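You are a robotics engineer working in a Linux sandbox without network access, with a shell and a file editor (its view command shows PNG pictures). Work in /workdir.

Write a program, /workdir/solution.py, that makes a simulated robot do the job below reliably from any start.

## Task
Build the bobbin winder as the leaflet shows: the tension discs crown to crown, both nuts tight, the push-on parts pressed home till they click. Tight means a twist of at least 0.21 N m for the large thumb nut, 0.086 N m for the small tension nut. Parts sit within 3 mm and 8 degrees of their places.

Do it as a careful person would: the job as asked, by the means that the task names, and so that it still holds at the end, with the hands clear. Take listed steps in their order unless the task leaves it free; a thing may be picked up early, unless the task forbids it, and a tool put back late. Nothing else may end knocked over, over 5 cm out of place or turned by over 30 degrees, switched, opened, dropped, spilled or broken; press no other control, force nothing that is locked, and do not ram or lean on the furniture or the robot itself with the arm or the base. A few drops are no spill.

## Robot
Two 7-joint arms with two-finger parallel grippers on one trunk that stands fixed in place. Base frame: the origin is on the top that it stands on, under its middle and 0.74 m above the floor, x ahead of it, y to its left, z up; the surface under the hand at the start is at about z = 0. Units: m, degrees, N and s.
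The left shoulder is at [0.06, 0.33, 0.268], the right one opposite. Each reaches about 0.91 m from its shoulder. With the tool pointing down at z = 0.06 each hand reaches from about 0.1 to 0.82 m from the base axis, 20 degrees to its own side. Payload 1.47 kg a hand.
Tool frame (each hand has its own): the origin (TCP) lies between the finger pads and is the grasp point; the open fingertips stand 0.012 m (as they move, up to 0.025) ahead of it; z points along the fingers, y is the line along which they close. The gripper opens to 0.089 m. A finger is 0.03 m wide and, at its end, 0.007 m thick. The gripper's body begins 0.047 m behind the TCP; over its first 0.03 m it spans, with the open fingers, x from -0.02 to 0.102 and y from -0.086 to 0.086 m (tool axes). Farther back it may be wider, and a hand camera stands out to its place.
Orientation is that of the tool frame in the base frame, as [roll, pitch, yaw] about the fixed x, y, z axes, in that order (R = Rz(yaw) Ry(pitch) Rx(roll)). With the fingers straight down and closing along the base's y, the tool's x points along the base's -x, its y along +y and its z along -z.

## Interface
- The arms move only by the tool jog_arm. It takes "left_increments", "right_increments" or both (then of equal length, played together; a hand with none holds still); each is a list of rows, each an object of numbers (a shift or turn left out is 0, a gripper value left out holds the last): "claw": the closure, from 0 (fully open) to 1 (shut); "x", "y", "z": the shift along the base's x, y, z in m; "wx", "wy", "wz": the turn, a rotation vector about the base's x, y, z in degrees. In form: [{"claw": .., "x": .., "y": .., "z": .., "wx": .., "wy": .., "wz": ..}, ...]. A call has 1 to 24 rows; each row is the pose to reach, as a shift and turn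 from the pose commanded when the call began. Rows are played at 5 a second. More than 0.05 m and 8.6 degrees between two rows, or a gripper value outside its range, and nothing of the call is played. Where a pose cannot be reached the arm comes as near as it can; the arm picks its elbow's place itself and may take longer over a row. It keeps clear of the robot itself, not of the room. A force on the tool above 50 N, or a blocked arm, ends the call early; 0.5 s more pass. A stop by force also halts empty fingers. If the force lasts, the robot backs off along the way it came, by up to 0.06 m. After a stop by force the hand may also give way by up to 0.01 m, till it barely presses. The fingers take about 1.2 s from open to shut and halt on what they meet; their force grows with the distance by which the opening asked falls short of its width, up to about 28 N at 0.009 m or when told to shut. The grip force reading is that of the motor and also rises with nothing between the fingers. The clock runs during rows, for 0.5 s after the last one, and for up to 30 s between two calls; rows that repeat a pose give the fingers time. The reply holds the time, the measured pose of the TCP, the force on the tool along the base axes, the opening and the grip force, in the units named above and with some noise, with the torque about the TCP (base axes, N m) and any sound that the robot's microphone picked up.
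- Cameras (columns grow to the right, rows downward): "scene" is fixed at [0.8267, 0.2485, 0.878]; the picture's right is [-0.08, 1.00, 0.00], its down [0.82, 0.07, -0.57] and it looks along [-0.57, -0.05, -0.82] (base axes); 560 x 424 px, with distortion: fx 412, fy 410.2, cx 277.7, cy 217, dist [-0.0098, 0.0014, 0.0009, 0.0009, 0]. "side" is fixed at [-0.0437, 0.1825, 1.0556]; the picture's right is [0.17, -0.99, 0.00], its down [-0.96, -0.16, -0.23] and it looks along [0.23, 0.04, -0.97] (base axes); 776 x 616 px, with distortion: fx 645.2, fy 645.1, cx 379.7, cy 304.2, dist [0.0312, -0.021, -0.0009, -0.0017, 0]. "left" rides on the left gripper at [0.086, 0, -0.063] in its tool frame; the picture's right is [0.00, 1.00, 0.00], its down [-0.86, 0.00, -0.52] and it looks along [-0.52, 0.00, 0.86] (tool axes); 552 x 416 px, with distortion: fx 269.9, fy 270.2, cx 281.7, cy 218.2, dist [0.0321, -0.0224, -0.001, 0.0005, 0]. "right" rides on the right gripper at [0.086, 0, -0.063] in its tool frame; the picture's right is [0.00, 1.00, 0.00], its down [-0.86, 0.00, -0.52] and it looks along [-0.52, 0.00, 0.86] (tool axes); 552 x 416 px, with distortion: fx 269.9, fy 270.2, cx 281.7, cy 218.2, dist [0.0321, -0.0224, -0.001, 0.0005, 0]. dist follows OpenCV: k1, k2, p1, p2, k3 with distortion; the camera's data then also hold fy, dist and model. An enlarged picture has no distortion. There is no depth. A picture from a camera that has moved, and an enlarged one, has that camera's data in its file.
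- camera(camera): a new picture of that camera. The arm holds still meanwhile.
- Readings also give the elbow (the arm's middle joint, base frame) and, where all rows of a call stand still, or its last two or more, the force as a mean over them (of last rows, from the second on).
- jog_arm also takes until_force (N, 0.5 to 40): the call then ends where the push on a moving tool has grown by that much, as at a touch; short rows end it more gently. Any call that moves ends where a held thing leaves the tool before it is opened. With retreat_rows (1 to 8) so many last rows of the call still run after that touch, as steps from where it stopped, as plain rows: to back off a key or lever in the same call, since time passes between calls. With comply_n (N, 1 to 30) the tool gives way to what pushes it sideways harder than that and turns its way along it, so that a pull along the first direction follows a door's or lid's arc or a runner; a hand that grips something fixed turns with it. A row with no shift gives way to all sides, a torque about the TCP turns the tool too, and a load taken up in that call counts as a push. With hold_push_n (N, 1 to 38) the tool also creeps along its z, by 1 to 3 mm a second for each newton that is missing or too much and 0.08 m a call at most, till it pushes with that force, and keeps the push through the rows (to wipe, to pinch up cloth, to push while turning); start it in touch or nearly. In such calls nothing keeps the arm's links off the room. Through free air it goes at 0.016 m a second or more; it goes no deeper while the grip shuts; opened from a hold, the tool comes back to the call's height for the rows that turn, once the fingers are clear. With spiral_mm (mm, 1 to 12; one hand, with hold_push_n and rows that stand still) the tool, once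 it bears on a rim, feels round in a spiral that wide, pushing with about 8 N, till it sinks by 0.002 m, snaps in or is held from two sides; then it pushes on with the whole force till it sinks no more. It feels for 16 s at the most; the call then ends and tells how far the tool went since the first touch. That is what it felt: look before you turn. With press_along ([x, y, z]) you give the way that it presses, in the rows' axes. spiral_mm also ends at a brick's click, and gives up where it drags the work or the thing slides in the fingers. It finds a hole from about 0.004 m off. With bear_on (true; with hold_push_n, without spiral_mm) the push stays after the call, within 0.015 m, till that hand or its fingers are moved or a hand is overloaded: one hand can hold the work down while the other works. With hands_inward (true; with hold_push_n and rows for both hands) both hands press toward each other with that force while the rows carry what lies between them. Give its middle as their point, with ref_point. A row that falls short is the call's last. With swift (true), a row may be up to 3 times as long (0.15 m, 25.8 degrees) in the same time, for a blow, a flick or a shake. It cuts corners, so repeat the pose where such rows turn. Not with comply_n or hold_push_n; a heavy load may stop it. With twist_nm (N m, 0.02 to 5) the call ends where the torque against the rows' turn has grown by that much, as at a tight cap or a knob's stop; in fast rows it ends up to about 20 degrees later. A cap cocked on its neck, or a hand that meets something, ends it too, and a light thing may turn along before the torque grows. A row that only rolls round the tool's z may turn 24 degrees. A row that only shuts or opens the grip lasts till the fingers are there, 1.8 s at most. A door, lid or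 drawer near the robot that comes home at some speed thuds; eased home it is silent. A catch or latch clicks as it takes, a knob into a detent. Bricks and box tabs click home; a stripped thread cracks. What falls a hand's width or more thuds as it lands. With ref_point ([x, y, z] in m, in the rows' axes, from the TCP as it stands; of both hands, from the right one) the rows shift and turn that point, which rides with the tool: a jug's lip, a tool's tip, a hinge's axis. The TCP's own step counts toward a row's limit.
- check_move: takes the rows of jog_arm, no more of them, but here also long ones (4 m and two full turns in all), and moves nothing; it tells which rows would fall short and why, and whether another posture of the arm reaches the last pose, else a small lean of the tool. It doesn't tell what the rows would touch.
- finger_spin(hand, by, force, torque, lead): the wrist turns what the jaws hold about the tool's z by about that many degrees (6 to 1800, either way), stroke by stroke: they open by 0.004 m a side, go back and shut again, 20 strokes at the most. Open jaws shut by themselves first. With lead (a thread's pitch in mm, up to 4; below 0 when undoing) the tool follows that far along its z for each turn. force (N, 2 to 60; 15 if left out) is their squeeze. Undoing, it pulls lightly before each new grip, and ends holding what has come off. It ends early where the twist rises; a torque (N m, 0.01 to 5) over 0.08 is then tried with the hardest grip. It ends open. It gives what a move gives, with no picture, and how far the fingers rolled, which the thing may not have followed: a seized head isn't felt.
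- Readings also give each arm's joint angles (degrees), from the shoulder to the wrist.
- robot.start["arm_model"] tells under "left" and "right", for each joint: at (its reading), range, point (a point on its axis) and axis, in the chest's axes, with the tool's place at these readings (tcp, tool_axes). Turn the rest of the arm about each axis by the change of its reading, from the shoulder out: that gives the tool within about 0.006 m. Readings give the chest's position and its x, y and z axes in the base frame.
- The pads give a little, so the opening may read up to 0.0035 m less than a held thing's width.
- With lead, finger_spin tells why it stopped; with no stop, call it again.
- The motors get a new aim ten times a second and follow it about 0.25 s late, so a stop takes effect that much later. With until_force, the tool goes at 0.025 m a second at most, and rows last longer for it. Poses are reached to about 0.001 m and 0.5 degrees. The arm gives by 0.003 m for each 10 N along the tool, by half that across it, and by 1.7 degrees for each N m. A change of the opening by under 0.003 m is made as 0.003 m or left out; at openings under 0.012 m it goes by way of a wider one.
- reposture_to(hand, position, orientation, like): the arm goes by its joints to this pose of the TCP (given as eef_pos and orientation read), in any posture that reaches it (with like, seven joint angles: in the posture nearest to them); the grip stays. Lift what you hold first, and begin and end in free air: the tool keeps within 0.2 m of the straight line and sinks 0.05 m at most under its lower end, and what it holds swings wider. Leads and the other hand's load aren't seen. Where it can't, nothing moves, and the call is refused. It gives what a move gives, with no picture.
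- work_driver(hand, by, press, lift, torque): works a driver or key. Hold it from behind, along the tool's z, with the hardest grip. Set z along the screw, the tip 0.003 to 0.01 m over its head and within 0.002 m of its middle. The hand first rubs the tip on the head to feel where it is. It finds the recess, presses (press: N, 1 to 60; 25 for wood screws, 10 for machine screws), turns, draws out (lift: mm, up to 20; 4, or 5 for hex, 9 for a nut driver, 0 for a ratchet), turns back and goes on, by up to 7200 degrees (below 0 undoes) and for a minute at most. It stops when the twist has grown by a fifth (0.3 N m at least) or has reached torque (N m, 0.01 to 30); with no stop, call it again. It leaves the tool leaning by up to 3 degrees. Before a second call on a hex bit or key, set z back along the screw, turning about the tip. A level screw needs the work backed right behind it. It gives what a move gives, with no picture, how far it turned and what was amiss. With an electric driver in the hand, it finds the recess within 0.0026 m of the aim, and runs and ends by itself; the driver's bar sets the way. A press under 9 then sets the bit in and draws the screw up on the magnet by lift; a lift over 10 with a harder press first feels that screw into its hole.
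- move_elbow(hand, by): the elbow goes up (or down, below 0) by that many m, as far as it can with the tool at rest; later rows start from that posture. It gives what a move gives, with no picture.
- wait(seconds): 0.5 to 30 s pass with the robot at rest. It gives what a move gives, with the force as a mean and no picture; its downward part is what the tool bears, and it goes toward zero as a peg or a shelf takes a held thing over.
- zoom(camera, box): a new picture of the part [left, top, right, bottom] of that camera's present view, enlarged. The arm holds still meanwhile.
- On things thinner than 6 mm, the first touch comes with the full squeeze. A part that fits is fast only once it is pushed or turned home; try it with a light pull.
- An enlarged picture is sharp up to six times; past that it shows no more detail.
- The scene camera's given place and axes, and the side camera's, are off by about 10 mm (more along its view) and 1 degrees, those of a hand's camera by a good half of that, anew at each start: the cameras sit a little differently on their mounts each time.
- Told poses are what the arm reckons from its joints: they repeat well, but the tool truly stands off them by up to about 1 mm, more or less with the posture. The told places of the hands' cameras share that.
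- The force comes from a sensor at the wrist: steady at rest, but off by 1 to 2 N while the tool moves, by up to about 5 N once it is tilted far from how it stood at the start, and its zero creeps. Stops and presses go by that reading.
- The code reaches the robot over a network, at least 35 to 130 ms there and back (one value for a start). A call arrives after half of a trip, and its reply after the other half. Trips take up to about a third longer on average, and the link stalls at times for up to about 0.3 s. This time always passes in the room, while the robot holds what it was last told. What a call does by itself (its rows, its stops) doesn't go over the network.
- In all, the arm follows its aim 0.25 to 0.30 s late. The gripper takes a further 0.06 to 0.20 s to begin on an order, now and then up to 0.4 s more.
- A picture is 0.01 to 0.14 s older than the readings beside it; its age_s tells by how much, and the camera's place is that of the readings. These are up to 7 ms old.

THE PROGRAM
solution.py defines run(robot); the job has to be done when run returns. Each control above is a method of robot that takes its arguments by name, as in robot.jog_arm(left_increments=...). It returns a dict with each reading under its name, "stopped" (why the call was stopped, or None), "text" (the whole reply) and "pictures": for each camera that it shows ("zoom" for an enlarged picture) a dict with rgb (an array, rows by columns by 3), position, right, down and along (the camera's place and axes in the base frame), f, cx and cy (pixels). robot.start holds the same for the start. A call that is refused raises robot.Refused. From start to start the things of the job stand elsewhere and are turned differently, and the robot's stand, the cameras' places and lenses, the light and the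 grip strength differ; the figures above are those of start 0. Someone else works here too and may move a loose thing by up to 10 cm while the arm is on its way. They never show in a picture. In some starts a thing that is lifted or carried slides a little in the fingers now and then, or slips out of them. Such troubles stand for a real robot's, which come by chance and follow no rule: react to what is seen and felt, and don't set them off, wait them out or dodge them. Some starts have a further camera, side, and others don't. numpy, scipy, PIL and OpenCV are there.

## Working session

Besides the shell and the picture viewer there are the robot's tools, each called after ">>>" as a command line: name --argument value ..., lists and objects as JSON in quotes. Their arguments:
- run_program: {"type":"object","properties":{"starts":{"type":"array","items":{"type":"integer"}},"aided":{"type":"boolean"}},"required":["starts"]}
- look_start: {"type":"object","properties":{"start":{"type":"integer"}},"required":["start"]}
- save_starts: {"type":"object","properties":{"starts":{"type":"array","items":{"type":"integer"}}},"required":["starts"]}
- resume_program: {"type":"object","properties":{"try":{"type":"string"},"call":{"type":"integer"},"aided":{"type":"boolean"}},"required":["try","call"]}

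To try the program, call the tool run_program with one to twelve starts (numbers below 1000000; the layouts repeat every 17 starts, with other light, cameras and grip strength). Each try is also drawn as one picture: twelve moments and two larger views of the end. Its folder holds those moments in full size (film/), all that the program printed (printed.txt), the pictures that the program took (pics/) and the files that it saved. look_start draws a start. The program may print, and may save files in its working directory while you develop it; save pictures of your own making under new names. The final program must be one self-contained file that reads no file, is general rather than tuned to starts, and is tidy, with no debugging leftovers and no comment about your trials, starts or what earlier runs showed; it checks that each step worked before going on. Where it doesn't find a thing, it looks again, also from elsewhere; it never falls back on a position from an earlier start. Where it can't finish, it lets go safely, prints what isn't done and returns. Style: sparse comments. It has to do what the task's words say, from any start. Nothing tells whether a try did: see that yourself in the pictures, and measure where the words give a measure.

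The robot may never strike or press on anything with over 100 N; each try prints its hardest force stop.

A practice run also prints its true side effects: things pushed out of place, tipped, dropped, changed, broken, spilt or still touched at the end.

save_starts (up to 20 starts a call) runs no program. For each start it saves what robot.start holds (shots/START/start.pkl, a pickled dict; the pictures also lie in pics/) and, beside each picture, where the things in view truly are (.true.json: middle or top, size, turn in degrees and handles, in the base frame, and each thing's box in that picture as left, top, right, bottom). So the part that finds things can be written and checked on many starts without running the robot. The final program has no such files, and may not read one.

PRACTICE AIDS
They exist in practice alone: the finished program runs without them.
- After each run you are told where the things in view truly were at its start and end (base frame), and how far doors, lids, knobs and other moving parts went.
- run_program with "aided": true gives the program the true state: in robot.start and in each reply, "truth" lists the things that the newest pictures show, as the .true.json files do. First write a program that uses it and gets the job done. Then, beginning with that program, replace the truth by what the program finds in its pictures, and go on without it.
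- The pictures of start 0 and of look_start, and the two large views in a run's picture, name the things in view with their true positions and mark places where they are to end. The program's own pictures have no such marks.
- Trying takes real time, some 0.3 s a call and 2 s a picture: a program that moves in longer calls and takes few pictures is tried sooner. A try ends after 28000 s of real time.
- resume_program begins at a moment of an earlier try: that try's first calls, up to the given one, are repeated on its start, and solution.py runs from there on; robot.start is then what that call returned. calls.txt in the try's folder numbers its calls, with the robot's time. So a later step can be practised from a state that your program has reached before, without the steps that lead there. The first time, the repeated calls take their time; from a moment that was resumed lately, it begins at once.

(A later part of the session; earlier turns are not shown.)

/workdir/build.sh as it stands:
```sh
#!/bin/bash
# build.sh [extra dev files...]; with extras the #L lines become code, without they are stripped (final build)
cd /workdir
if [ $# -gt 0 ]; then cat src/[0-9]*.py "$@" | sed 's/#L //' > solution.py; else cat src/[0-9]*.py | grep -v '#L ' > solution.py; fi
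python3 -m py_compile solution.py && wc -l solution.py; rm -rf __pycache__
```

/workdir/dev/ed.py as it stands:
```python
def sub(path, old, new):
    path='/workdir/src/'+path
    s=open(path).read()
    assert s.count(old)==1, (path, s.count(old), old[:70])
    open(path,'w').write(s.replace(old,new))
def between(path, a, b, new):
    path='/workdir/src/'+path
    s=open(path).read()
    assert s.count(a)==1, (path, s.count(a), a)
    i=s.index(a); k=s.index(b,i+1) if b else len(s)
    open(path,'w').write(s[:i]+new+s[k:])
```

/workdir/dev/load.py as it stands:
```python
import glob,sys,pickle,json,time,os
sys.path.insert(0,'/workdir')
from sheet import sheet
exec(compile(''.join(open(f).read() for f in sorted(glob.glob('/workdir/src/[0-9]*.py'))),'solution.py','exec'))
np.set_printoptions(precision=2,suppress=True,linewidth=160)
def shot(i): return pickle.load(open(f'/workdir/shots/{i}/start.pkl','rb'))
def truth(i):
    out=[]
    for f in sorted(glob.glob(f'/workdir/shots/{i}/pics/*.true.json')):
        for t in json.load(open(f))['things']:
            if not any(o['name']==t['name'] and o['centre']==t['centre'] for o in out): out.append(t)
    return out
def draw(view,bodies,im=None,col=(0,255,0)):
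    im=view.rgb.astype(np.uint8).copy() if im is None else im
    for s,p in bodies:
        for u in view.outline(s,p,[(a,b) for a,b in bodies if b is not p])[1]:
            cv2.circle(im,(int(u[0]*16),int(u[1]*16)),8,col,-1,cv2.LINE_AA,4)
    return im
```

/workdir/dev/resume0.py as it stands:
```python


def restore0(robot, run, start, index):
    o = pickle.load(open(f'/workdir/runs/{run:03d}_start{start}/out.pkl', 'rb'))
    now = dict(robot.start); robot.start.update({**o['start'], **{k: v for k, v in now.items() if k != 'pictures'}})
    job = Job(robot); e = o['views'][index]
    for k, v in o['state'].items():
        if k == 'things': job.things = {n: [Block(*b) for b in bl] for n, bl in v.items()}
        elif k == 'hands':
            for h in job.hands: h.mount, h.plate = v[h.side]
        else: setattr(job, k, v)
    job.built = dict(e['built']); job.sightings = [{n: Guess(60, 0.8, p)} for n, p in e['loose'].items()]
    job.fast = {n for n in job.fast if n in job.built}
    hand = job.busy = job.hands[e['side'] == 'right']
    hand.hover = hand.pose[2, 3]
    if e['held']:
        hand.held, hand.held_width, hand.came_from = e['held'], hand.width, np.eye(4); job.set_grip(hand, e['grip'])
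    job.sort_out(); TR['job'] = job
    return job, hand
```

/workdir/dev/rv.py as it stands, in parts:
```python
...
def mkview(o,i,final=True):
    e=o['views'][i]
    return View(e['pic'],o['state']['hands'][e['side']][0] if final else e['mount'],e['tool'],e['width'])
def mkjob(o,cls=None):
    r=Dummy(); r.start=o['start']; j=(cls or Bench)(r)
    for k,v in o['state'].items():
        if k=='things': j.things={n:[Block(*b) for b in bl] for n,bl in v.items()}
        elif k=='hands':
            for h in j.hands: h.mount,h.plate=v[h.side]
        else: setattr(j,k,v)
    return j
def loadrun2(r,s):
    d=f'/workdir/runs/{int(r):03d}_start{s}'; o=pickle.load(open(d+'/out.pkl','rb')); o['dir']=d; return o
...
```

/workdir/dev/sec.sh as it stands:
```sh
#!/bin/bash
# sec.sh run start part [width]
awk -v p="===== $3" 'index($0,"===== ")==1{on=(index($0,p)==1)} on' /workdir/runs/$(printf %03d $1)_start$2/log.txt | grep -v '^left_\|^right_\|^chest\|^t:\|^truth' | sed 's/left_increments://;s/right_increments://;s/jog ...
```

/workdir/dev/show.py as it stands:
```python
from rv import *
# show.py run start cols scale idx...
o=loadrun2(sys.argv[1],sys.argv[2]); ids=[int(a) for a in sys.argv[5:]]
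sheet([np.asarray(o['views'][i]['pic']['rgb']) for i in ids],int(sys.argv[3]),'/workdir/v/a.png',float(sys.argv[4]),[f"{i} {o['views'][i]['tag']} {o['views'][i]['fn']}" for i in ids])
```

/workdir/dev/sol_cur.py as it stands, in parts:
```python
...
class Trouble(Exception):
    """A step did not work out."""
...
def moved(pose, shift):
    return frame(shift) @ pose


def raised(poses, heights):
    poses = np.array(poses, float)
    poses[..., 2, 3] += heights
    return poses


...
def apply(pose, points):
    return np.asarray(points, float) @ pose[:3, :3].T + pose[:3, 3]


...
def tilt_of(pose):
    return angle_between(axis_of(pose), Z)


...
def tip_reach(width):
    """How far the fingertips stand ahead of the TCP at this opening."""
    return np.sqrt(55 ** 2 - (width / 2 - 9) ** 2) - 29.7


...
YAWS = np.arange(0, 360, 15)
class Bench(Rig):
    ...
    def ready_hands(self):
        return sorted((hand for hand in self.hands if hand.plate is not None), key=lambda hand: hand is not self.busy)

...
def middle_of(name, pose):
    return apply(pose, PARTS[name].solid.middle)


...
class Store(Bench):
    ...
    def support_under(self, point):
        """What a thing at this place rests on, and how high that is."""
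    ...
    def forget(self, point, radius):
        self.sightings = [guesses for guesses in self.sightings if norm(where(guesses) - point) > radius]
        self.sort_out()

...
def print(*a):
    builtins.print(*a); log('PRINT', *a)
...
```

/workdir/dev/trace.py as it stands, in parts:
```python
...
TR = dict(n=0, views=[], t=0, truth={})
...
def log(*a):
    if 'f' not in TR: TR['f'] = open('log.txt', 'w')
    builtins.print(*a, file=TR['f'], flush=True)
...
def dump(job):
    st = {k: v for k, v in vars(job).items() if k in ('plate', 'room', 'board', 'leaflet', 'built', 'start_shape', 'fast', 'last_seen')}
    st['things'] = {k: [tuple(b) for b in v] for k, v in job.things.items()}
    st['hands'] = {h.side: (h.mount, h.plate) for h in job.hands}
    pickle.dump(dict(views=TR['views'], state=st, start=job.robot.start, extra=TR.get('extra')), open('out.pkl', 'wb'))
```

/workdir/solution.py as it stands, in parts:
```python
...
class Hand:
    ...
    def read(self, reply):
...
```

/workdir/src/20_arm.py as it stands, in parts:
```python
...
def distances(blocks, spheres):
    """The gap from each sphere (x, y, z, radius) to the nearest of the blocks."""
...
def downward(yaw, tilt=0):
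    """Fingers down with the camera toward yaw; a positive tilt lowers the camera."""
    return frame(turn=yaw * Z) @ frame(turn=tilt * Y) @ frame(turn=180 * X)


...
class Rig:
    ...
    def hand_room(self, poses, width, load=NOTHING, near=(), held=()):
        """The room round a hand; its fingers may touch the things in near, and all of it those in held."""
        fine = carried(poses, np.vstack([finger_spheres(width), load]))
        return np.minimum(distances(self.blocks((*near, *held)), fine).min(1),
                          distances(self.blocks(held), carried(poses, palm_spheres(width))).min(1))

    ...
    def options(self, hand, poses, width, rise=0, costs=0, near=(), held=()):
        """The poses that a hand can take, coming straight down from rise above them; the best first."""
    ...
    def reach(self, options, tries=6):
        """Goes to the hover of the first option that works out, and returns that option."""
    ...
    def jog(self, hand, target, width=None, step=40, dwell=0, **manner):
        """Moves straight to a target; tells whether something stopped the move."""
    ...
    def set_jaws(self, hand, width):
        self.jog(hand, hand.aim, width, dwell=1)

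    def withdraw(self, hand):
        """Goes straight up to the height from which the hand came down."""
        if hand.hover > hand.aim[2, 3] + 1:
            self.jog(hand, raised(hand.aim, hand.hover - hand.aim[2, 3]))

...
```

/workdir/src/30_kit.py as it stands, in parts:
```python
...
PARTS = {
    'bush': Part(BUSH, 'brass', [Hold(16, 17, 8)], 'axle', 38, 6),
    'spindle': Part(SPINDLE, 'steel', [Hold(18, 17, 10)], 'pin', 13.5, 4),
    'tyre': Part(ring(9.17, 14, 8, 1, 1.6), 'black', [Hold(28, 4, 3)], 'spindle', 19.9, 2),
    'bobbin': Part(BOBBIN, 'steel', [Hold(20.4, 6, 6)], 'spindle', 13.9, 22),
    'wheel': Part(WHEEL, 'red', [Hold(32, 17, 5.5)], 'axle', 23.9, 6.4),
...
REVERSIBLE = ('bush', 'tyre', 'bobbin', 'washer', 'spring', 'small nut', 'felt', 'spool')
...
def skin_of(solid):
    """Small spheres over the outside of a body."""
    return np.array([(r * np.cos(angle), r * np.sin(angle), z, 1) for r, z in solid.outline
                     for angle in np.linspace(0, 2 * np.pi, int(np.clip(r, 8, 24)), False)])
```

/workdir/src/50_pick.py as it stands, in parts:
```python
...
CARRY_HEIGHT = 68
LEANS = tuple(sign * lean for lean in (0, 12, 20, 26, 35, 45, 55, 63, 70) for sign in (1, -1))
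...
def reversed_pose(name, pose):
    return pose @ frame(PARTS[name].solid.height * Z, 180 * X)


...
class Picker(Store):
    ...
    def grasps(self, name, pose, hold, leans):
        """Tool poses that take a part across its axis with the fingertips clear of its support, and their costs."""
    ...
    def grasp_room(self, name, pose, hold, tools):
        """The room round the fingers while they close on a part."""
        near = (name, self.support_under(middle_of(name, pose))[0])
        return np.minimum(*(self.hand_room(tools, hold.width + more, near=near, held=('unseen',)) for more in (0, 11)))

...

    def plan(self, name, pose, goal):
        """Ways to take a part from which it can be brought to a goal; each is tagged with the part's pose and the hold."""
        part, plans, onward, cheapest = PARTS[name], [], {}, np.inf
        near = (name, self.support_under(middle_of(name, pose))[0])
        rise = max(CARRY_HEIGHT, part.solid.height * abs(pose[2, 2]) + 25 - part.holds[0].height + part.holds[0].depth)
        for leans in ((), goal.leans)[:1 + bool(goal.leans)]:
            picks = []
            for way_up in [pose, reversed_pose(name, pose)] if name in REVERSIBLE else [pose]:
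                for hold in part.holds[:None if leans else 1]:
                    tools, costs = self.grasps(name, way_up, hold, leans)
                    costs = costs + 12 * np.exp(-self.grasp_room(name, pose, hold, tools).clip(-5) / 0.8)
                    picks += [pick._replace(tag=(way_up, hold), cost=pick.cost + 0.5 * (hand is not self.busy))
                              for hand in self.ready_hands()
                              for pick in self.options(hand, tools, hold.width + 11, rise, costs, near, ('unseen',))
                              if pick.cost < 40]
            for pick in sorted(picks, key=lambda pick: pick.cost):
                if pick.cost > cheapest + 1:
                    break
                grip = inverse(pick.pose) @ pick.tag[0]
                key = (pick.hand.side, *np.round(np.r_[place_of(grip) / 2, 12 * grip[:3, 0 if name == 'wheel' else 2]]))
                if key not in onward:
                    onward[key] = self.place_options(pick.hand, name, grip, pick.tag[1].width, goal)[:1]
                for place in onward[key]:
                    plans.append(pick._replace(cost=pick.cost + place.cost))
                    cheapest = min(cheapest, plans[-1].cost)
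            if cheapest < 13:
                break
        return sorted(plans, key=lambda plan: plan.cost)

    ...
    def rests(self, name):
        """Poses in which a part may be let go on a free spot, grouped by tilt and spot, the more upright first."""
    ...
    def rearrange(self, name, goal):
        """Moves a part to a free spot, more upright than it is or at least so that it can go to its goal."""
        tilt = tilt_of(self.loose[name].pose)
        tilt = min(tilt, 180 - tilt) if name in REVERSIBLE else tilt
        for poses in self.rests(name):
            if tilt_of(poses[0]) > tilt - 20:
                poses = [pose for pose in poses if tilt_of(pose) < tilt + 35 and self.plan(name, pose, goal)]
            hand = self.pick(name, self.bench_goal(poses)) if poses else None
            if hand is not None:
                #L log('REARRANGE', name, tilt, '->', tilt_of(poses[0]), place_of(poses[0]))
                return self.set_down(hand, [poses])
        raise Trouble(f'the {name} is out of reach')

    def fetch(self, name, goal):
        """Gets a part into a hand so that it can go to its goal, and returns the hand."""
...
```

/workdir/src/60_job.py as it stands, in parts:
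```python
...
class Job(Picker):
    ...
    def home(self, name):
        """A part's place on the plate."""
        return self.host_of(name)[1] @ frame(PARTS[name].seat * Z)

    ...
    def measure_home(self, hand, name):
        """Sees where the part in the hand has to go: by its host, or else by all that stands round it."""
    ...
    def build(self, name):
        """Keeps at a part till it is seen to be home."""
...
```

```bash
cd /workdir/dev && PYTHONPATH=. python3 /tmp/e1.py && cat > t_home2.py <<'E'
from rv import *
from multiprocessing import Pool
def job(rs):
    r,s=rs; o=loadrun2(r,s); j=mkjob(o,Job); out=[]
    for i,e in enumerate(o['views']):
        if e['fn']!='measure_home' or e['span']>50 or PARTS[e['held']].host!='spool pin': continue
        name=e['held']; j.built=dict(e['built']); hand=j.hands[e['side']=='right']; v=mkview(o,i); hand.grip=e['grip']
        n=[0]
        def zoom(*a):
            n[0]+=1; return v
        j.zoom=zoom
        before=hand.plate@j.home(name); h=j.measure_home(hand,name); tip=PARTS[name].way*Z
        out.append(f"{name} {(apply(h,tip)-apply(before,tip))[:2].round(1)}{' FALLBACK' if n[0]>1 else ''}")
    return f'{r} {s} '+' | '.join(out)
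RS=[(24,s) for s in (17,19,22,24,25,26,27,29,30,33)]+[(29,s) for s in (18,20,23,28,31,32)]
with Pool(2) as p: print('\n'.join(p.map(job,RS)))
E
OMP_NUM_THREADS=1 python3 t_home2.py; sed -n 150,300p ../src/45_parts.py
```

```text
24 17 felt [ 0.  -0.4] | spool [-0.2  0. ] | stopper [-0.4 -0.6]
24 19 felt [ 0.  -0.6] | spool [-0.3  0.6] | stopper [-0.3  0.1]
24 22 felt [-0.4  0.9] | spool [0.2 0.4] | stopper [ 0.4 -0.1]
24 24 felt [-0.3 -1.1] | spool [0.2 0.2] | stopper [-0.3 -0.9]
24 25 felt [-0.2  0.3] | spool [-0.2 -0.1] | stopper [0.4 0.3]
24 26 felt [0.6 0.6] | spool [ 1.4 -0.4] | stopper [0.2 0.4]
24 27 felt [0.1 0.2] | spool [-2.1  0.3] | stopper [ 0.6 -0.6]
24 29 felt [-0.8  0.1] | spool [ 1.  -0.8] | stopper [ 0.8 -0.6]
24 30 felt [ 0.5 -0.1] | spool [-0.2  0.6] | stopper [-1.   0.1]
24 33 felt [-0.8 -2.7] | spool [0.1 0.2] | stopper [ 0.6 -0.1]
29 18 felt [ 0.1 -0. ] | spool [ 0.3 -0. ] | stopper [ 0.1 -0.1]
29 20 felt [0.7 0.2] | spool [1.4 0.3] | stopper [-0.  -0.8]
29 23 felt [-0.3  0. ] | spool [ 0.2 -0.1] | stopper [ 0.1 -0.5]
29 28 felt [-0.4  0.3]
29 31 felt [ 0.2 -1. ] | spool [-0.2 -0. ] | stopper [-0.3 -0.5]
29 32 felt [-0.3 -0.2] | spool [-0.3  0. ] | stopper [0.5 0.3]
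                if guess.share > 0.4 and guess.score > guesses.get(name, (12,))[0]:
                    guesses[name] = guess._replace(pose=self.put_down(view, name, guess.pose))
        #L log('   seen', spot.round(), [(n, round(g.score), round(g.share, 2), round(tilt_of(g.pose)), middle_of(n, g.pose).round(1).tolist()) for n, g in sorted(guesses.items(), key=lambda e: -e[1].score)[:3]])
        return guesses

    def put_down(self, view, name, pose):
        """A part's pose, put down on its support if the picture allows that."""
        solid, middle = PARTS[name].solid, middle_of(name, pose)
        stance = min(solid.stances, key=lambda stance: abs(tilt_of(stance) - tilt_of(pose)))
        stance = frame(turn=heading(axis_of(pose)) * Z) @ (np.eye(4) if pose[2, 2] > 0.9 else stance)
        (support, level), rest = self.support_under(middle), middle_of(name, stance)
        levels = [level]
        if support == 'board' and abs(pose[2, 2]) > 0.9:
            levels = [TOP + PARTS[name].seat] if name == 'spool pin' else [level, PEG_SHOULDER]

        def fitted(height):
            start = moved(stance, view.on_level(view.project(middle), height + rest[2]) - rest)
            found = swung(name, start, fit(lambda x: [(view, solid, swung(name, start, x))], np.zeros(6),
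                                           [1, 1, 0.02, 0.02, 0.02, 4], [1.2, 0.7, 0.4, 0.3]))
            no_peg = height == PEG_SHOULDER and distances(self.things['pegs'], np.r_[found[:2, 3], TOP + 5, 0]) > -3
            return view.support(solid, found, slack=0.15)[0] - 0.2 * no_peg, found

        resting = max(map(fitted, levels), key=lambda entry: entry[0])[1]
        askew = angle_between(axis_of(stance), axis_of(pose)) * (3 if name == 'wheel' else 1)
        off = max(askew / 7, abs(middle_of(name, resting) - middle)[2] / (3.5 * len(levels)))
        return resting if off < max(1, norm(view.eye - middle) / 130) else pose

    def forget(self, point, radius):
        self.sightings = [guesses for guesses in self.sightings if norm(where(guesses) - point) > radius]
        self.sort_out()

    def note(self, guesses):
        """Adds a sighting, unless a better one of the same thing is at hand."""
        if guesses and all(best(old).score < best(guesses).score for old in self.sightings
                           if norm(where(old) - where(guesses)) < 14):
            self.forget(where(guesses), 14)
            self.sightings.append(guesses)
            self.sort_out()

    def sort_out(self):
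        """Gives each name to one of the things seen, so that the scores add up to the most."""
        names = self.unbuilt()
        scores = np.array([[guesses.get(name, (0,))[0] for name in names] for guesses in self.sightings])
        scores = scores.reshape(len(self.sightings), len(names))
        self.loose = {names[k]: self.sightings[i][names[k]] for i, k in zip(*linear_sum_assignment(scores, True))
                      if scores[i, k] > 0}
        for name in PARTS:
            pose = self.pose_of(name)
            self.things[name] = [] if pose is None else [block for body in bodies_of(name, pose) for block in blocks_of(*body)]

    def taken(self, points):
        """How near these points come to something that is known."""
        blocks = [block for name in (*self.known(), 'axle', 'pin', 'post') for block in self.things[name]]
        marks = apply(self.plate, [*SCREWS, (*SITES['guide hole'], 0), (*SITES['spool hole'], 0),
                                   *(PLATE.half * [[1, 1, 0], [1, -1, 0], [-1, 1, 0], [-1, -1, 0]])])
        return min(distances(blocks, np.c_[points, np.zeros(len(points))]).min(), norm(marks[:, None] - points).min() - 4)

    def scan(self, point, any_stance, wanted=None, yaw_costs=0):
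        """Looks at the bench round a point and closer at all that is new there; returns the picture.

        A wanted part is also looked for right next to the things that are known."""
        hand, view = self.look(self.ready_hands(), point, 340, 300, yaw_costs=yaw_costs)
        if view is None:
            return None
        if self.board is None or view.shows(place_of(self.board), -60):
            self.find_board(view)
        for guesses in list(self.sightings):
            name = max(guesses, key=lambda name: guesses[name].score)
            if (self.in_view(view, where(guesses)[None])[0]
                    and view.support(PARTS[name].solid, guesses[name].pose, slack=2)[0] < 0.3):
                self.forget(where(guesses), 1)
        closer = None
        for spot in self.spots(view) if 'wheel' in self.unbuilt() else ():
            if not self.sure_of('wheel'):
                self.note(self.recognise(view, spot, ['wheel'], any_stance))
        for spot in self.spots(view):
            pixel = view.project(spot)
            new = self.taken(np.linspace(view.on_level(pixel, 0), view.on_level(pixel, 90), 40)) > 3
            if new or (wanted and not self.sure_of(wanted) and norm(spot - point) < 120):
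                if closer is None or norm(closer.project(spot) - closer.size / 2) > 60 + 50 * (not new):
                    closer = self.zoom(hand, spot, 80)
                guesses = self.recognise(closer, spot, self.unbuilt() if new else [wanted], any_stance)
                if new or (guesses and self.taken(where(guesses)[None]) > 1):
                    self.note(guesses)
        return view

    def search(self, names, around, any_stance=False):
        """Looks over the bench, outward from a point, till these parts are found."""
        grid = np.mgrid[-480:481:20, -340:301:20, 8:9].reshape(3, -1).T
        unseen = apply(self.room, grid)
        unseen = unseen[self.on_bench(unseen)]
        for _ in range(16):
            if all(self.sure_of(name) for name in names) or not len(unseen):
                break
            worth = np.exp(-(norm(unseen - around) / 150) ** 1.5)
            apart = norm(unseen[:, None] - unseen)
            point = unseen[(np.exp(-(apart / 120) ** 2) @ worth).argmax()]
            view = self.scan(point, any_stance)
            seen = norm(unseen - point) < (70 if view is None else 30)
            unseen = unseen[~(seen if view is None else seen | self.in_view(view, unseen))]

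    def find(self, name):
        """Looks for a part where it was last seen, from several sides, and then all over the bench."""
        around, crowding = self.last_seen.get(name, place_of(self.board if self.board is not None else self.plate)), 0
        around = np.r_[around[:2], 8]
        for count in range(4):
            if count == 2:
                self.search([name], around, True)
            if self.sure_of(name):
                return
            view = self.scan(around, True, name if count else None, crowding)
            if view is not None:
                crowding = crowding + 5 * np.cos(np.radians(YAWS - heading(view.eye - around)) / 2) ** 4
        if name not in self.loose:
            raise Impasse(f'the {name} was not found')

    def survey(self):
        hand = retried(self.find_plate)
        retried(self.find_leaflet, hand)
        for each in (hand, self.other(hand)):
            retried(self.calibrate, each)
        if not self.ready_hands():
            raise Impasse('neither hand camera could be lined up with the base plate')
        self.set_plate(self.ready_hands()[0].plate)
        retried(self.scan, apply(self.plate, (PLATE.half[0] + 100, 0, 0)), False)
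        retried(self.search, PARTS, place_of(self.plate))
        self.things['unseen'] = [box(frame(), (-900, -900, 0), (900, 900, 56))]

    def inspect(self, hand, name):
        """Measures a loose part from close by."""
        spot = middle_of(name, self.loose[name].pose)
        view = self.zoom(hand, spot, 22 + 1.1 * size_of(name))
        guesses = self.recognise(view, spot, self.unbuilt(), name in self.last_seen or tilt_of(self.loose[name].pose) > 30)
        self.forget(spot, 14)
        self.note(guesses)
        if name not in guesses or self.loose.get(name) is not guesses[name] or guesses[name].score < 0.7 * SURE:
            self.last_seen[name] = spot
            raise Trouble(f'the {name} is not where it was')
        if name == 'wheel':
            pose = guesses[name].pose
            pose = frame(place_of(pose), turn_between(np.eye(4), find_on_crank(view, pose, CRANK_PIN)[1]))
            guesses[name] = guesses[name]._replace(pose=pose)
            self.sort_out()
```

```bash
cd /workdir && ./build.sh dev/trace.py && python3 -c "import ast;ast.parse(open('solution.py').read())"
```

```text
2197 solution.py
```

>>> run_program --starts '[21,38,28,55]'

```text
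start 21: the program ran to its end; ended at 2042 s after 1514 calls; force stops 0; side effects: none; picture: runs/031_start21/film.png
truly, at the start (base frame, m): axle bush middle [0.188, 0.417, 0.012], turned -44.0 degrees; drive wheel middle [0.237, 0.133, 0.013], turned 10.0 degrees; flat washer middle [0.08, -0.04, 0.021], turned -90.0 degrees; bobbin spindle middle [0.006, 0.115, 0.018], turned -132.0 degrees; steel bobbin middle [0.239, 0.412, 0.006], turned -69.0 degrees; tension disc middle [0.08, -0.095, 0.022], turned -90.0 degrees; tension disc middle [0.08, -0.15, 0.022], turned -90.0 degrees; tension spring middle [0.161, -0.103, 0.019], turned -89.0 degrees; felt pad middle [0.135, -0.04, 0.022], turned -90.0 degrees; mint thread spool middle [0.29, -0.027, 0.028], turned -35.0 degrees; large thumb nut middle [-0.029, 0.277, 0.008], turned 19.0 degrees; crank knob middle [0.074, 0.455, 0.01], turned -31.0 degrees; rubber tyre middle [0.135, -0.15, 0.024], turned -90.0 degrees; small tension nut middle [0.261, 0.302, 0.006], turned -55.0 degrees; guide post middle [-0.048, -0.14, 0.007], turned 50.0 degrees; spool pin middle [0.19, -0.04, 0.047], turned -90.0 degrees
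truly, at the end (base frame, m): axle bush middle [0.115, 0.22, 0.03], turned 121.0 degrees; drive wheel middle [0.115, 0.22, 0.031], turned -90.0 degrees; flat washer middle [0.115, 0.22, 0.043], turned -93.0 degrees; bobbin spindle middle [0.115, 0.15, 0.034], turned 169.0 degrees; steel bobbin middle [0.115, 0.15, 0.044], turned -161.0 degrees; tension disc middle [0.083, 0.098, 0.026], turned -127.0 degrees; tension disc middle [0.083, 0.098, 0.03], turned -104.0 degrees; tension spring middle [0.083, 0.099, 0.039], turned -136.0 degrees; felt pad middle [0.127, 0.045, 0.022], turned -127.0 degrees; mint thread spool middle [0.127, 0.044, 0.052], turned -25.0 degrees; large thumb nut middle [0.115, 0.22, 0.052], turned 74.0 degrees; crank knob middle [0.115, 0.177, 0.044], turned -92.0 degrees; rubber tyre middle [0.115, 0.15, 0.022], turned -160.0 degrees; small tension nut middle [0.083, 0.098, 0.052], turned 125.0 degrees; guide post middle [0.15, 0.098, 0.025], turned -82.0 degrees; spool pin middle [0.127, 0.045, 0.047], turned -71.0 degrees
On its bush the wheel cannot pass the arm's foot, so the bush comes off and goes in after it.
MISHAP 788.9 the large nut is out of reach
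MISHAP 1407.4 the lower disc is not where it was
MISHAP 1415.3 the lower disc is not where it was
The bobbin winder is built.
t 2041.5 cpu 302

start 38: the program ran to its end; ended at 2176 s after 1524 calls; force stops 0; side effects: none; picture: runs/031_start38/film.png
truly, at the start (base frame, m): axle bush middle [0.188, 0.417, 0.012], turned -44.0 degrees; drive wheel middle [0.237, 0.133, 0.013], turned 10.0 degrees; flat washer middle [0.08, -0.04, 0.021], turned -90.0 degrees; bobbin spindle middle [0.006, 0.115, 0.018], turned -132.0 degrees; steel bobbin middle [0.239, 0.412, 0.006], turned -69.0 degrees; tension disc middle [0.08, -0.095, 0.022], turned -90.0 degrees; tension disc middle [0.08, -0.15, 0.022], turned -90.0 degrees; tension spring middle [0.161, -0.103, 0.019], turned -89.0 degrees; felt pad middle [0.135, -0.04, 0.022], turned -90.0 degrees; mint thread spool middle [0.29, -0.027, 0.028], turned -35.0 degrees; large thumb nut middle [-0.029, 0.277, 0.008], turned 19.0 degrees; crank knob middle [0.074, 0.455, 0.01], turned -31.0 degrees; rubber tyre middle [0.135, -0.15, 0.024], turned -90.0 degrees; small tension nut middle [0.261, 0.302, 0.006], turned -55.0 degrees; guide post middle [-0.048, -0.14, 0.007], turned 50.0 degrees; spool pin middle [0.19, -0.04, 0.047], turned -90.0 degrees
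truly, at the end (base frame, m): axle bush middle [0.115, 0.22, 0.03], turned 65.0 degrees; drive wheel middle [0.115, 0.22, 0.031], turned -90.0 degrees; flat washer middle [0.114, 0.22, 0.043], turned -83.0 degrees; bobbin spindle middle [0.115, 0.151, 0.034], turned 176.0 degrees; steel bobbin middle [0.115, 0.15, 0.044], turned -168.0 degrees; tension disc middle [0.083, 0.098, 0.026], turned -121.0 degrees; tension disc middle [0.083, 0.098, 0.03], turned -125.0 degrees; tension spring middle [0.083, 0.098, 0.039], turned -128.0 degrees; felt pad middle [0.126, 0.045, 0.022], turned -73.0 degrees; mint thread spool middle [0.127, 0.046, 0.052], turned -24.0 degrees; large thumb nut middle [0.115, 0.22, 0.052], turned 55.0 degrees; crank knob middle [0.115, 0.178, 0.044], turned -89.0 degrees; rubber tyre middle [0.115, 0.151, 0.022], turned -65.0 degrees; small tension nut middle [0.083, 0.098, 0.052], turned 128.0 degrees; guide post middle [0.15, 0.098, 0.025], turned 24.0 degrees; spool pin middle [0.127, 0.045, 0.047], turned 13.0 degrees
On its bush the wheel cannot pass the arm's foot, so the bush comes off and goes in after it.
MISHAP 1182.2 the knob is not where it was
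MISHAP 1862.9 the guide post is out of reach
MISHAP 1987.2 the spool pin is not where it was
MISHAP 2000.6 the spool pin is not where it was
MISHAP 2010.5 the spool pin is not where it was
The bobbin winder is built.
t 2175.9 cpu 537

start 28: the program ran to its end; ended at 668 s after 206 calls; force stops 0; side effects: none; picture: runs/031_start28/film.png
truly, at the start (base frame, m): axle bush middle [0.308, 0.417, 0.012], turned 93.0 degrees; drive wheel middle [0.386, 0.307, 0.013], turned -142.0 degrees; flat washer middle [0.23, 0.01, 0.021], turned -90.0 degrees; bobbin spindle middle [0.394, 0.116, 0.018], turned 39.0 degrees; steel bobbin middle [0.348, 0.421, 0.006], turned -44.0 degrees; tension disc middle [0.23, -0.045, 0.022], turned -90.0 degrees; tension disc middle [0.23, -0.1, 0.022], turned -90.0 degrees; tension spring middle [0.273, -0.044, 0.019], turned -92.0 degrees; felt pad middle [0.285, 0.01, 0.022], turned -90.0 degrees; mint thread spool middle [0.139, -0.133, 0.028], turned 146.0 degrees; crank knob middle [0.089, 0.21, 0.01], turned 57.0 degrees; rubber tyre middle [0.319, -0.101, 0.016], turned -91.0 degrees; small tension nut middle [0.205, 0.371, 0.006], turned 54.0 degrees; guide post middle [0.17, 0.169, 0.007], turned 56.0 degrees; spool pin middle [0.34, 0.01, 0.047], turned -90.0 degrees; spool stopper middle [0.334, -0.054, 0.019], turned -83.0 degrees
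truly, at the end (base frame, m): axle bush middle [0.339, 0.259, 0.008], turned 15.0 degrees; drive wheel middle [0.386, 0.307, 0.013], turned -142.0 degrees; flat washer middle [0.23, 0.01, 0.021], turned -90.0 degrees; bobbin spindle middle [0.394, 0.116, 0.018], turned 39.0 degrees; steel bobbin middle [0.348, 0.421, 0.006], turned -44.0 degrees; tension disc middle [0.23, -0.045, 0.022], turned -90.0 degrees; tension disc middle [0.23, -0.1, 0.022], turned -90.0 degrees; tension spring middle [0.273, -0.044, 0.019], turned -92.0 degrees; felt pad middle [0.285, 0.01, 0.022], turned -90.0 degrees; mint thread spool middle [0.139, -0.133, 0.028], turned 146.0 degrees; large thumb nut middle [0.175, 0.515, 0.008], turned -167.0 degrees; crank knob middle [0.089, 0.21, 0.01], turned 57.0 degrees; rubber tyre middle [0.319, -0.101, 0.016], turned -91.0 degrees; small tension nut middle [0.205, 0.371, 0.006], turned 54.0 degrees; guide post middle [0.17, 0.169, 0.007], turned 56.0 degrees; spool pin middle [0.34, 0.01, 0.047], turned -90.0 degrees
MISHAP 147.5 the bush slipped out of the fingers
MISHAP 163.4 the bush is out of reach
MISHAP 197.2 the bush is out of reach
MISHAP 231.0 the bush is out of reach
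MISHAP 264.8 the bush is out of reach
MISHAP 298.5 the bush is out of reach
MISHAP 332.3 the bush is out of reach
MISHAP 366.1 the bush is out of reach
MISHAP 400.0 the bush is out of reach
MISHAP 433.9 the bush is out of reach
MISHAP 467.7 the bush is out of reach
MISHAP 501.6 the bush is out of reach
MISHAP 535.4 the bush is out of reach
MISHAP 569.2 the bush is out of reach
MISHAP 603.0 the bush is out of reach
MISHAP 636.8 the bush is out of reach
Stopped: the bush is out of reach. Not done: bush, spindle, tyre, bobbin, wheel, washer, large nut, knob, lower disc, upper disc, spring, small nut, guide post, spool pin, felt, spool, stopper
t 668.1 cpu 6010

start 55: the program ran to its end; ended at 3088 s after 2352 calls; force stops 0; side effects: none; picture: runs/031_start55/film.png
truly, at the start (base frame, m): axle bush middle [0.188, 0.417, 0.012], turned -44.0 degrees; drive wheel middle [0.237, 0.133, 0.013], turned 10.0 degrees; flat washer middle [0.08, -0.04, 0.021], turned -90.0 degrees; bobbin spindle middle [0.006, 0.115, 0.018], turned -132.0 degrees; steel bobbin middle [0.239, 0.412, 0.006], turned -69.0 degrees; tension disc middle [0.08, -0.095, 0.022], turned -90.0 degrees; tension disc middle [0.08, -0.15, 0.022], turned -90.0 degrees; tension spring middle [0.161, -0.103, 0.019], turned -89.0 degrees; felt pad middle [0.135, -0.04, 0.022], turned -90.0 degrees; mint thread spool middle [0.29, -0.027, 0.028], turned -35.0 degrees; large thumb nut middle [-0.029, 0.277, 0.008], turned 19.0 degrees; crank knob middle [0.074, 0.455, 0.01], turned -31.0 degrees; rubber tyre middle [0.135, -0.15, 0.024], turned -90.0 degrees; small tension nut middle [0.261, 0.302, 0.006], turned -55.0 degrees; guide post middle [-0.048, -0.14, 0.007],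 turned 50.0 degrees; spool pin middle [0.19, -0.04, 0.047], turned -90.0 degrees
truly, at the end (base frame, m): axle bush middle [0.115, 0.22, 0.03], turned 53.0 degrees; drive wheel middle [0.115, 0.22, 0.031], turned -92.0 degrees; flat washer middle [0.115, 0.219, 0.043], turned -92.0 degrees; bobbin spindle middle [0.115, 0.151, 0.034], turned -153.0 degrees; steel bobbin middle [0.115, 0.15, 0.044], turned -154.0 degrees; tension disc middle [0.083, 0.098, 0.026], turned -85.0 degrees; tension disc middle [0.083, 0.098, 0.03], turned -40.0 degrees; tension spring middle [0.083, 0.098, 0.039], turned -63.0 degrees; felt pad middle [0.126, 0.045, 0.022], turned -99.0 degrees; mint thread spool middle [0.126, 0.045, 0.052], turned -23.0 degrees; large thumb nut middle [0.115, 0.22, 0.052], turned 31.0 degrees; crank knob middle [0.114, 0.178, 0.045], turned -76.0 degrees; rubber tyre middle [0.115, 0.151, 0.022], turned -17.0 degrees; small tension nut middle [0.083, 0.098, 0.052], turned -158.0 degrees; guide post middle [0.15, 0.098, 0.025], turned 38.0 degrees; spool pin middle [0.127, 0.045, 0.047], turned -87.0 degrees
On its bush the wheel cannot pass the arm's foot, so the bush comes off and goes in after it.
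MISHAP 476.4 the wheel cannot be put on as it was held
MISHAP 527.3 the wheel cannot be put on as it was held
MISHAP 916.3 the large nut is out of reach
MISHAP 1011.8 the large nut is out of reach
MISHAP 1119.3 the large nut is out of reach
MISHAP 1216.0 the large nut is out of reach
MISHAP 1306.8 the large nut is out of reach
MISHAP 1487.6 the large nut is out of reach
MISHAP 1743.3 the large nut is out of reach
MISHAP 1855.7 the fingers missed the large nut
The bobbin winder is built.
t 3087.9 cpu 711
```

```bash
cd /workdir; dev/sec.sh 31 28 bush 220 | grep -v "wait sec" | head -60; cd dev; python3 - <<'E'
from rv import *
o=loadrun2(31,28)
print([(i,e['fn'],e['span']) for i,e in enumerate(o['views'])][-32:])
E
```

```text
===== bush 129.4 24.674264747
 [132.5] reposture_to hand:left like:[-19, -31, 0, 168, 0, 43, -7] -> [307.4 416.8 102.7] w88.9 F [ 0.1 -0.2 -0.5] dq 0.0 | 
 [134.5] jog 2r:claw=0.70 -> [307.2 416.8 102.5] w27.0 F [ 0. -0.1 -0.3] | 
 view 49 left at [307. 417. 12.] 48.730000000000004
 seen [307. 417. 12.] [('bush', 79, np.float64(0.81), 0, [307.8, 417.3, 12.1])]
PICK bush left cost 4.4 lean 0 off [ 1.21 0.31 -0. ] [ 0. 0. -0.] grip [-0. 0. 34.29]
 [137.1] jog 2r:x=1.21 y=0.31 z=-44.70 wx=0.00 wy=0.00 -> [307.8 416.8 58.1] w27.0 F [ 0.4 -0.1 -0.5] | 
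 [139.0] jog 6r:z=-20.30 until_force:4 -> [307.9 417.2 37.5] w27.0 F [ 0.2 -0.3 -0.8] | 
 [140.3] jog 3r:z=-3.00 until_force:3 -> [308. 417.4 34.7] w27.0 F [ 0.3 -0.5 -0.4] | 
 [141.9] jog 3r:claw=1.00 -> [307.9 417.3 34.5] w15.6 F [ 0. -0.3 -0.2] | 
 view 50 left at [308. 417. 12.] 46.3
GRIP bush rest [-0.42 -0.04 0.03 0.02 -0.09 -0. ] 0.72
 [144.3] jog 2r:z=6.00 -> [307.8 417.1 40.1] w15.6 F [-0.2 -0.2 -0.6] | 
 [145.3] jog 2r:z=62.00 -> [308. 417.3 102.3] w15.6 F [ 0.1 -0.7 -1. ] | 
 [147.5] reposture_to hand:left like:[51, -59, -40, 172, -37, 65, 22] -> [281.1 302.9 123.4] w0.0 F [-0.5 -0.8 -1.6] dq 18.0 stopped (left hand): the held thing left the tool; the commanded pose is now the measured | 
PRINT MISHAP 147.5 the bush slipped out of the fingers
 [149.2] jog 2r:claw=0.70 -> [281.7 302.9 124.1] w27.0 F [ 0.1 -0.5 -0.7] | 
 [151.1] reposture_to hand:left like:[-3, -44, 0, 149, 0, 74, 42] -> [322.8 344.9 252.9] w27.0 F [-0.3 -0.3 -0.5] dq 1.0 | 
 [153.2] jog 2r:claw=0.00 -> [322.9 345. 252.9] w88.9 F [-0.3 -0.4 -0.5] | 
 view 51 left at [281. 304. 8.] 300
 view 52 left at [337. 270. 8.] 80
 seen [337. 270. 8.] [('bush', 94, np.float64(0.94), 90, [339.3, 259.1, 8.0]), ('spindle', 55, np.float64(0.52), 100, [338.4, 258.5, 10.6]), ('spool pin', 30, np.float64(0.43), 98, [333.8, 287.3, 7.3])]
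 view 53 left at [353. 263. 17.] 80
 seen [353. 263. 17.] [('bush', 66, np.float64(0.76), 90, [339.4, 259.1, 8.0]), ('spindle', 64, np.float64(0.55), 101, [340.3, 262.1, 20.4]), ('large nut', 26, np.float64(0.43), 87, [341.1, 269.0, 23.5])]
 view 54 left at [115. 384. 8.] 80
 seen [115. 384. 8.] []
 [162.2] reposture_to hand:left like:[12, -22, 0, 162, 0, 40, -108] -> [346.1 270.9 99.6] w88.9 F [ 0. -0.4 -0.9] dq 2.0 | 
 view 55 left at [339. 259. 8.] 200
 view 56 left at [339. 259. 8.] 48.730000000000004
 seen [339. 259. 8.] [('bush', 93, np.float64(0.93), 90, [339.3, 259.5, 8.0]), ('large nut', 22, np.float64(0.41), 90, [341.2, 256.9, 14.0])]
PRINT MISHAP 163.4 the bush is out of reach
 [194.7] jog 2r:claw=0.00 -> [346.4 271. 99.8] w88.9 F [ 0.1 -0.5 -0.6] | 
 [196.1] reposture_to hand:left like:[12, -22, 0, 163, 0, 40, -108] -> [346.4 271. 99.8] w88.9 F [ 0.1 -0.2 -0.6] dq 2.0 | 
 view 57 left at [339. 259. 8.] 200
 view 58 left at [339. 259. 8.] 48.730000000000004
 seen [339. 259. 8.] [('bush', 93, np.float64(0.93), 90, [339.3, 259.5, 8.0]), ('large nut', 24, np.float64(0.42), 90, [341.2, 256.7, 14.0])]
PRINT MISHAP 197.2 the bush is out of reach
 [228.5] jog 2r:claw=0.00 -> [346.4 271. 99.8] w88.9 F [ 0. -0.3 -0.4] | 
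 [229.9] reposture_to hand:left like:[12, -22, 0, 163, 0, 40, -108] -> [346.4 271. 99.8] w88.9 F [ 0. -0.5 -0.4] dq 2.0 | 
 view 59 left at [339. 259. 8.] 200
 view 60 left at [339. 259. 8.] 48.730000000000004
 seen [339. 259. 8.] [('bush', 93, np.float64(0.92), 90, [339.3, 259.5, 8.0]), ('large nut', 22, np.float64(0.41), 90, [341.1, 256.7, 14.0])]
PRINT MISHAP 231.0 the bush is out of reach
 [262.3] jog 2r:claw=0.00 -> [346.4 271. 99.8] w88.9 F [ 0.1 -0.4 -0.6] | 
 [263.7] reposture_to hand:left like:[12, -22, 0, 163, 0, 40, -108] -> [346.4 271. 99.8] w88.9 F [-0.1 -0.4 -0.5] dq 2.0 | 
 view 61 left at [339. 259. 8.] 200
 view 62 left at [339. 259. 8.] 48.730000000000004
 seen [339. 259. 8.] [('bush', 92, np.float64(0.92), 90, [339.3, 259.5, 8.0]), ('large nut', 21, np.float64(0.41), 90, [341.2, 256.8, 14.0])]
PRINT MISHAP 264.8 the bush is out of reach
 [296.1] jog 2r:claw=0.00 -> [346.4 271. 99.8] w88.9 F [-0.2 -0.3 -0.7] | 
 [297.3] reposture_to hand:left like:[12, -22, 0, 163, 0, 40, -108] -> [346.4 271. 99.8] w88.9 F [-0.1 -0.3 -0.9] dq 2.0 | 
 view 63 left at [339. 259. 8.] 200
 view 64 left at [339. 259. 8.] 48.730000000000004
 seen [339. 259. 8.] [('bush', 92, np.float64(0.92), 90, [339.3, 259.5, 8.0]), ('large nut', 29, np.float64(0.45), 90, [340.7, 256.6, 14.0])]
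PRINT MISHAP 298.5 the bush is out of reach
 [329.8] jog 2r:claw=0.00 -> [346.4 271. 99.8] w88.9 F [-0.3 -0.1 -1. ] | 
 [331.2] reposture_to hand:left like:[12, -22, 0, 163, 0, 40, -108] -> [346.4 271. 99.8] w88.9 F [-0.1 -0.3 -1. ] dq 2.0 | 
 view 65 left at [339. 259. 8.] 200
 view 66 left at [339. 259. 8.] 48.730000000000004
 seen [339. 259. 8.] [('bush', 92, np.float64(0.92), 90, [339.3, 259.5, 8.0]), ('large nut', 29, np.float64(0.44), 90, [341.3, 256.7, 14.0])]
[(53, 'scan', 80), (54, 'scan', 80), (55, 'look', 200), (56, 'inspect', np.float64(48.730000000000004)), (57, 'look', 200), (58, 'inspect', np.float64(48.730000000000004)), (59, 'look', 200), (60, 'inspect', np.float64(48.730000000000004)), (61, 'look', 200), (62, 'inspect', np.float64(48.730000000000004)), (63, 'look', 200), (64, 'inspect', np.float64(48.730000000000004)), (65, 'look', 200), (66, 'inspect', np.float64(48.730000000000004)), (67, 'look', 200), (68, 'inspect', np.float64(48.730000000000004)), (69, 'look', 200), (70, 'inspect', np.float64(48.730000000000004)), (71, 'look', 200), (72, 'inspect', np.float64(48.730000000000004)), (73, 'look', 200), (74, 'inspect', np.float64(48.730000000000004)), (75, 'look', 200), (76, 'inspect', np.float64(48.730000000000004)), (77, 'look', 200), (78, 'inspect', np.float64(48.730000000000004)), (79, 'look', 200), (80, 'inspect', np.float64(48.730000000000004)), (81, 'look', 200), (82, 'inspect', np.float64(48.730000000000004)), (83, 'look', 200), (84, 'inspect', np.float64(48.730000000000004))]
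```

```bash
cd /workdir/dev && python3 show.py 31 28 2 1.0 51 55
```

```text
(no output)
```

View /workdir/v/a.png

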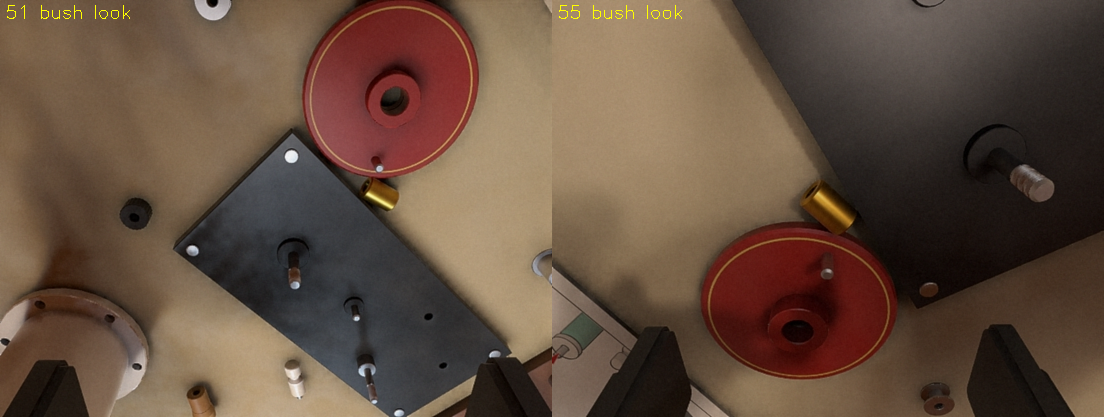

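```bash
cd /workdir/dev && grep -n " 163\.[0-9] s" ../runs/031_start28/calls.txt; grep -c "slipped" ../runs/0{24,29,31}_*/printed.txt | grep -v ":0"; cat > /tmp/e2.py <<'E'
from ed import *
between('50_pick.py', "    def plan(self, name, pose, goal):", "            for pick in sorted(picks", '''    def picks(self, name, pose, leans):
        """Ways to take a part; each is tagged with the part's pose and the hold."""
        part, picks = PARTS[name], []
        near = (name, self.support_under(middle_of(name, pose))[0])
        rise = max(CARRY_HEIGHT, part.solid.height * abs(pose[2, 2]) + 25 - part.holds[0].height + part.holds[0].depth)
        for way_up in [pose, reversed_pose(name, pose)] if name in REVERSIBLE else [pose]:
            for hold in part.holds[:None if leans else 1]:
                tools, costs = self.grasps(name, way_up, hold, leans)
                costs = costs + 12 * np.exp(-self.grasp_room(name, pose, hold, tools).clip(-5) / 0.8)
                picks += [pick._replace(tag=(way_up, hold), cost=pick.cost + 0.5 * (hand is not self.busy))
                          for hand in self.ready_hands()
                          for pick in self.options(hand, tools, hold.width + 11, rise, costs, near, ('unseen',))
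                          if pick.cost < 40]
        return sorted(picks, key=lambda pick: pick.cost)

    def plan(self, name, pose, goal):
        """The picks from which a part can be brought to a goal, the best first."""
        plans, onward, cheapest = [], {}, np.inf
        for leans in ((), goal.leans)[:1 + bool(goal.leans)]:
''')
sub('50_pick.py', "for pick in sorted(picks, key=lambda pick: pick.cost):", "for pick in self.picks(name, pose, leans):")
sub('50_pick.py', '''        raise Trouble(f'the {name} is out of reach')

    def fetch(''', '''        self.nudge(name)

    def nudge(self, name):
        """Drags a part toward freer ground, with the shut fingertips on its top."""
        skin = apply(self.loose[name].pose, skin_of(PARTS[name].solid)[:, :3])
        crest = skin[skin[:, 2] > skin[:, 2].max() - 1].mean(0)
        blocks = self.blocks(('bench', 'unseen', name, self.support_under(crest)[0]))
        manner, poses, ways, costs = dict(near=(name,), held=('unseen',)), [], [], []
        for yaw in YAWS:
            way = 40 * downward(yaw)[:3, 0]
            room = [distances(blocks, np.c_[skin + share * way, 0 * skin[:, 0]]).min() for share in (0.2, 0.5, 1)]
            for turn, back in ((0, 0.2), (180, 0.2), (90, 0), (270, 0)):
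                pose = moved(downward(yaw + turn), crest - back * way + tip_reach(0) * Z)
                if self.hand_room(np.linspace(pose, moved(pose, way), 5), 0, **manner).min() > 0.5:
                    poses, ways = poses + [pose], ways + [way]
                    costs.append(3 * np.exp(-np.array(room) / 8).sum() - 5 * back + self.random.uniform(0, 1))
        option = self.reach(sorted((option for hand in self.ready_hands()
                                    for option in self.options(hand, poses, 0, CARRY_HEIGHT, costs, **manner)),
                                   key=lambda option: option.cost))
        if option is None:
            raise Trouble(f'the {name} is out of reach')
        hand, way = option.hand, ways[option.tag]
        #L log('NUDGE', name, crest, way, 'cost %.1f' % option.cost)
        self.forget(middle_of(name, self.loose[name].pose), 5)
        self.last_seen[name] = crest + 0.7 * way
        self.set_jaws(hand, 0)
        self.jog(hand, raised(option.pose, 8))
        self.jog(hand, raised(option.pose, -3), step=1.5, until_force=2)
        self.jog(hand, moved(hand.aim, way), step=3, hold_push_n=4)
        self.jog(hand, raised(hand.aim, 8), step=4)
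        self.withdraw(hand)

    def fetch(''')
sub('50_pick.py', '''        for poses in self.rests(name):
            if tilt_of(poses[0]) > tilt - 20:''', '''        for poses in self.rests(name) if self.picks(name, self.loose[name].pose, LEANS) else ():
            if tilt_of(poses[0]) > tilt - 20:''')
E
PYTHONPATH=. python3 /tmp/e2.py; cat > x_nudge.py <<'E'


def run(robot):
    job, hand = restore0(robot, 31, 28, 56)
    t = time.process_time()
    log('picks', len(job.picks('bush', job.loose['bush'].pose, LEANS)), time.process_time() - t)
    job.build('bush')
    print('done', TR['t'], time.process_time()); dump(job)
E
cd .. && ./build.sh dev/trace.py dev/resume0.py dev/x_nudge.py
```

```text
133:133 163.4 s wait
134:134 163.5 s zoom
135:135 163.6 s zoom
../runs/024_start22/printed.txt:2
../runs/024_start27/printed.txt:1
../runs/024_start30/printed.txt:1
../runs/029_start23/printed.txt:3
../runs/029_start38/printed.txt:1
../runs/031_start28/printed.txt:1
2258 solution.py
```

>>> resume_program --try "031_start28" --call 135

```text
start 28: the program ran to its end; ended at 254 s after 57 calls; force stops 0; side effects: none; picture: runs/032_start28/film.png
truly, at the start (base frame, m): axle bush middle [0.308, 0.417, 0.012], turned 93.0 degrees; drive wheel middle [0.386, 0.307, 0.013], turned -142.0 degrees; flat washer middle [0.23, 0.01, 0.021], turned -90.0 degrees; bobbin spindle middle [0.394, 0.116, 0.018], turned 39.0 degrees; steel bobbin middle [0.348, 0.421, 0.006], turned -44.0 degrees; tension disc middle [0.23, -0.045, 0.022], turned -90.0 degrees; tension disc middle [0.23, -0.1, 0.022], turned -90.0 degrees; tension spring middle [0.273, -0.044, 0.019], turned -92.0 degrees; felt pad middle [0.285, 0.01, 0.022], turned -90.0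 degrees; mint thread spool middle [0.139, -0.133, 0.028], turned 146.0 degrees; crank knob middle [0.089, 0.21, 0.01], turned 57.0 degrees; rubber tyre middle [0.319, -0.101, 0.016], turned -91.0 degrees; small tension nut middle [0.205, 0.371, 0.006], turned 54.0 degrees; guide post middle [0.17, 0.169, 0.007], turned 56.0 degrees; spool pin middle [0.34, 0.01, 0.047], turned -90.0 degrees; spool stopper middle [0.334, -0.054, 0.019], turned -83.0 degrees
truly, at the end (base frame, m): axle bush middle [0.265, 0.27, 0.03], turned -68.0 degrees; drive wheel middle [0.386, 0.307, 0.013], turned -142.0 degrees; flat washer middle [0.23, 0.01, 0.021], turned -90.0 degrees; bobbin spindle middle [0.394, 0.116, 0.018], turned 39.0 degrees; steel bobbin middle [0.348, 0.421, 0.006], turned -44.0 degrees; tension disc middle [0.23, -0.045, 0.022], turned -90.0 degrees; tension disc middle [0.23, -0.1, 0.022], turned -90.0 degrees; tension spring middle [0.273, -0.044, 0.019], turned -92.0 degrees; felt pad middle [0.285, 0.01, 0.022], turned -90.0 degrees; mint thread spool middle [0.139, -0.133, 0.028], turned 146.0 degrees; crank knob middle [0.089, 0.21, 0.01], turned 57.0 degrees; rubber tyre middle [0.319, -0.101, 0.016], turned -91.0 degrees; small tension nut middle [0.205, 0.371, 0.006], turned 54.0 degrees; guide post middle [0.17, 0.169, 0.007], turned 56.0 degrees; spool pin middle [0.34, 0.01, 0.047], turned -90.0 degrees; spool stopper middle [0.334, -0.054, 0.019], turned -83.0 degrees
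done 253.7 23.154556039
```

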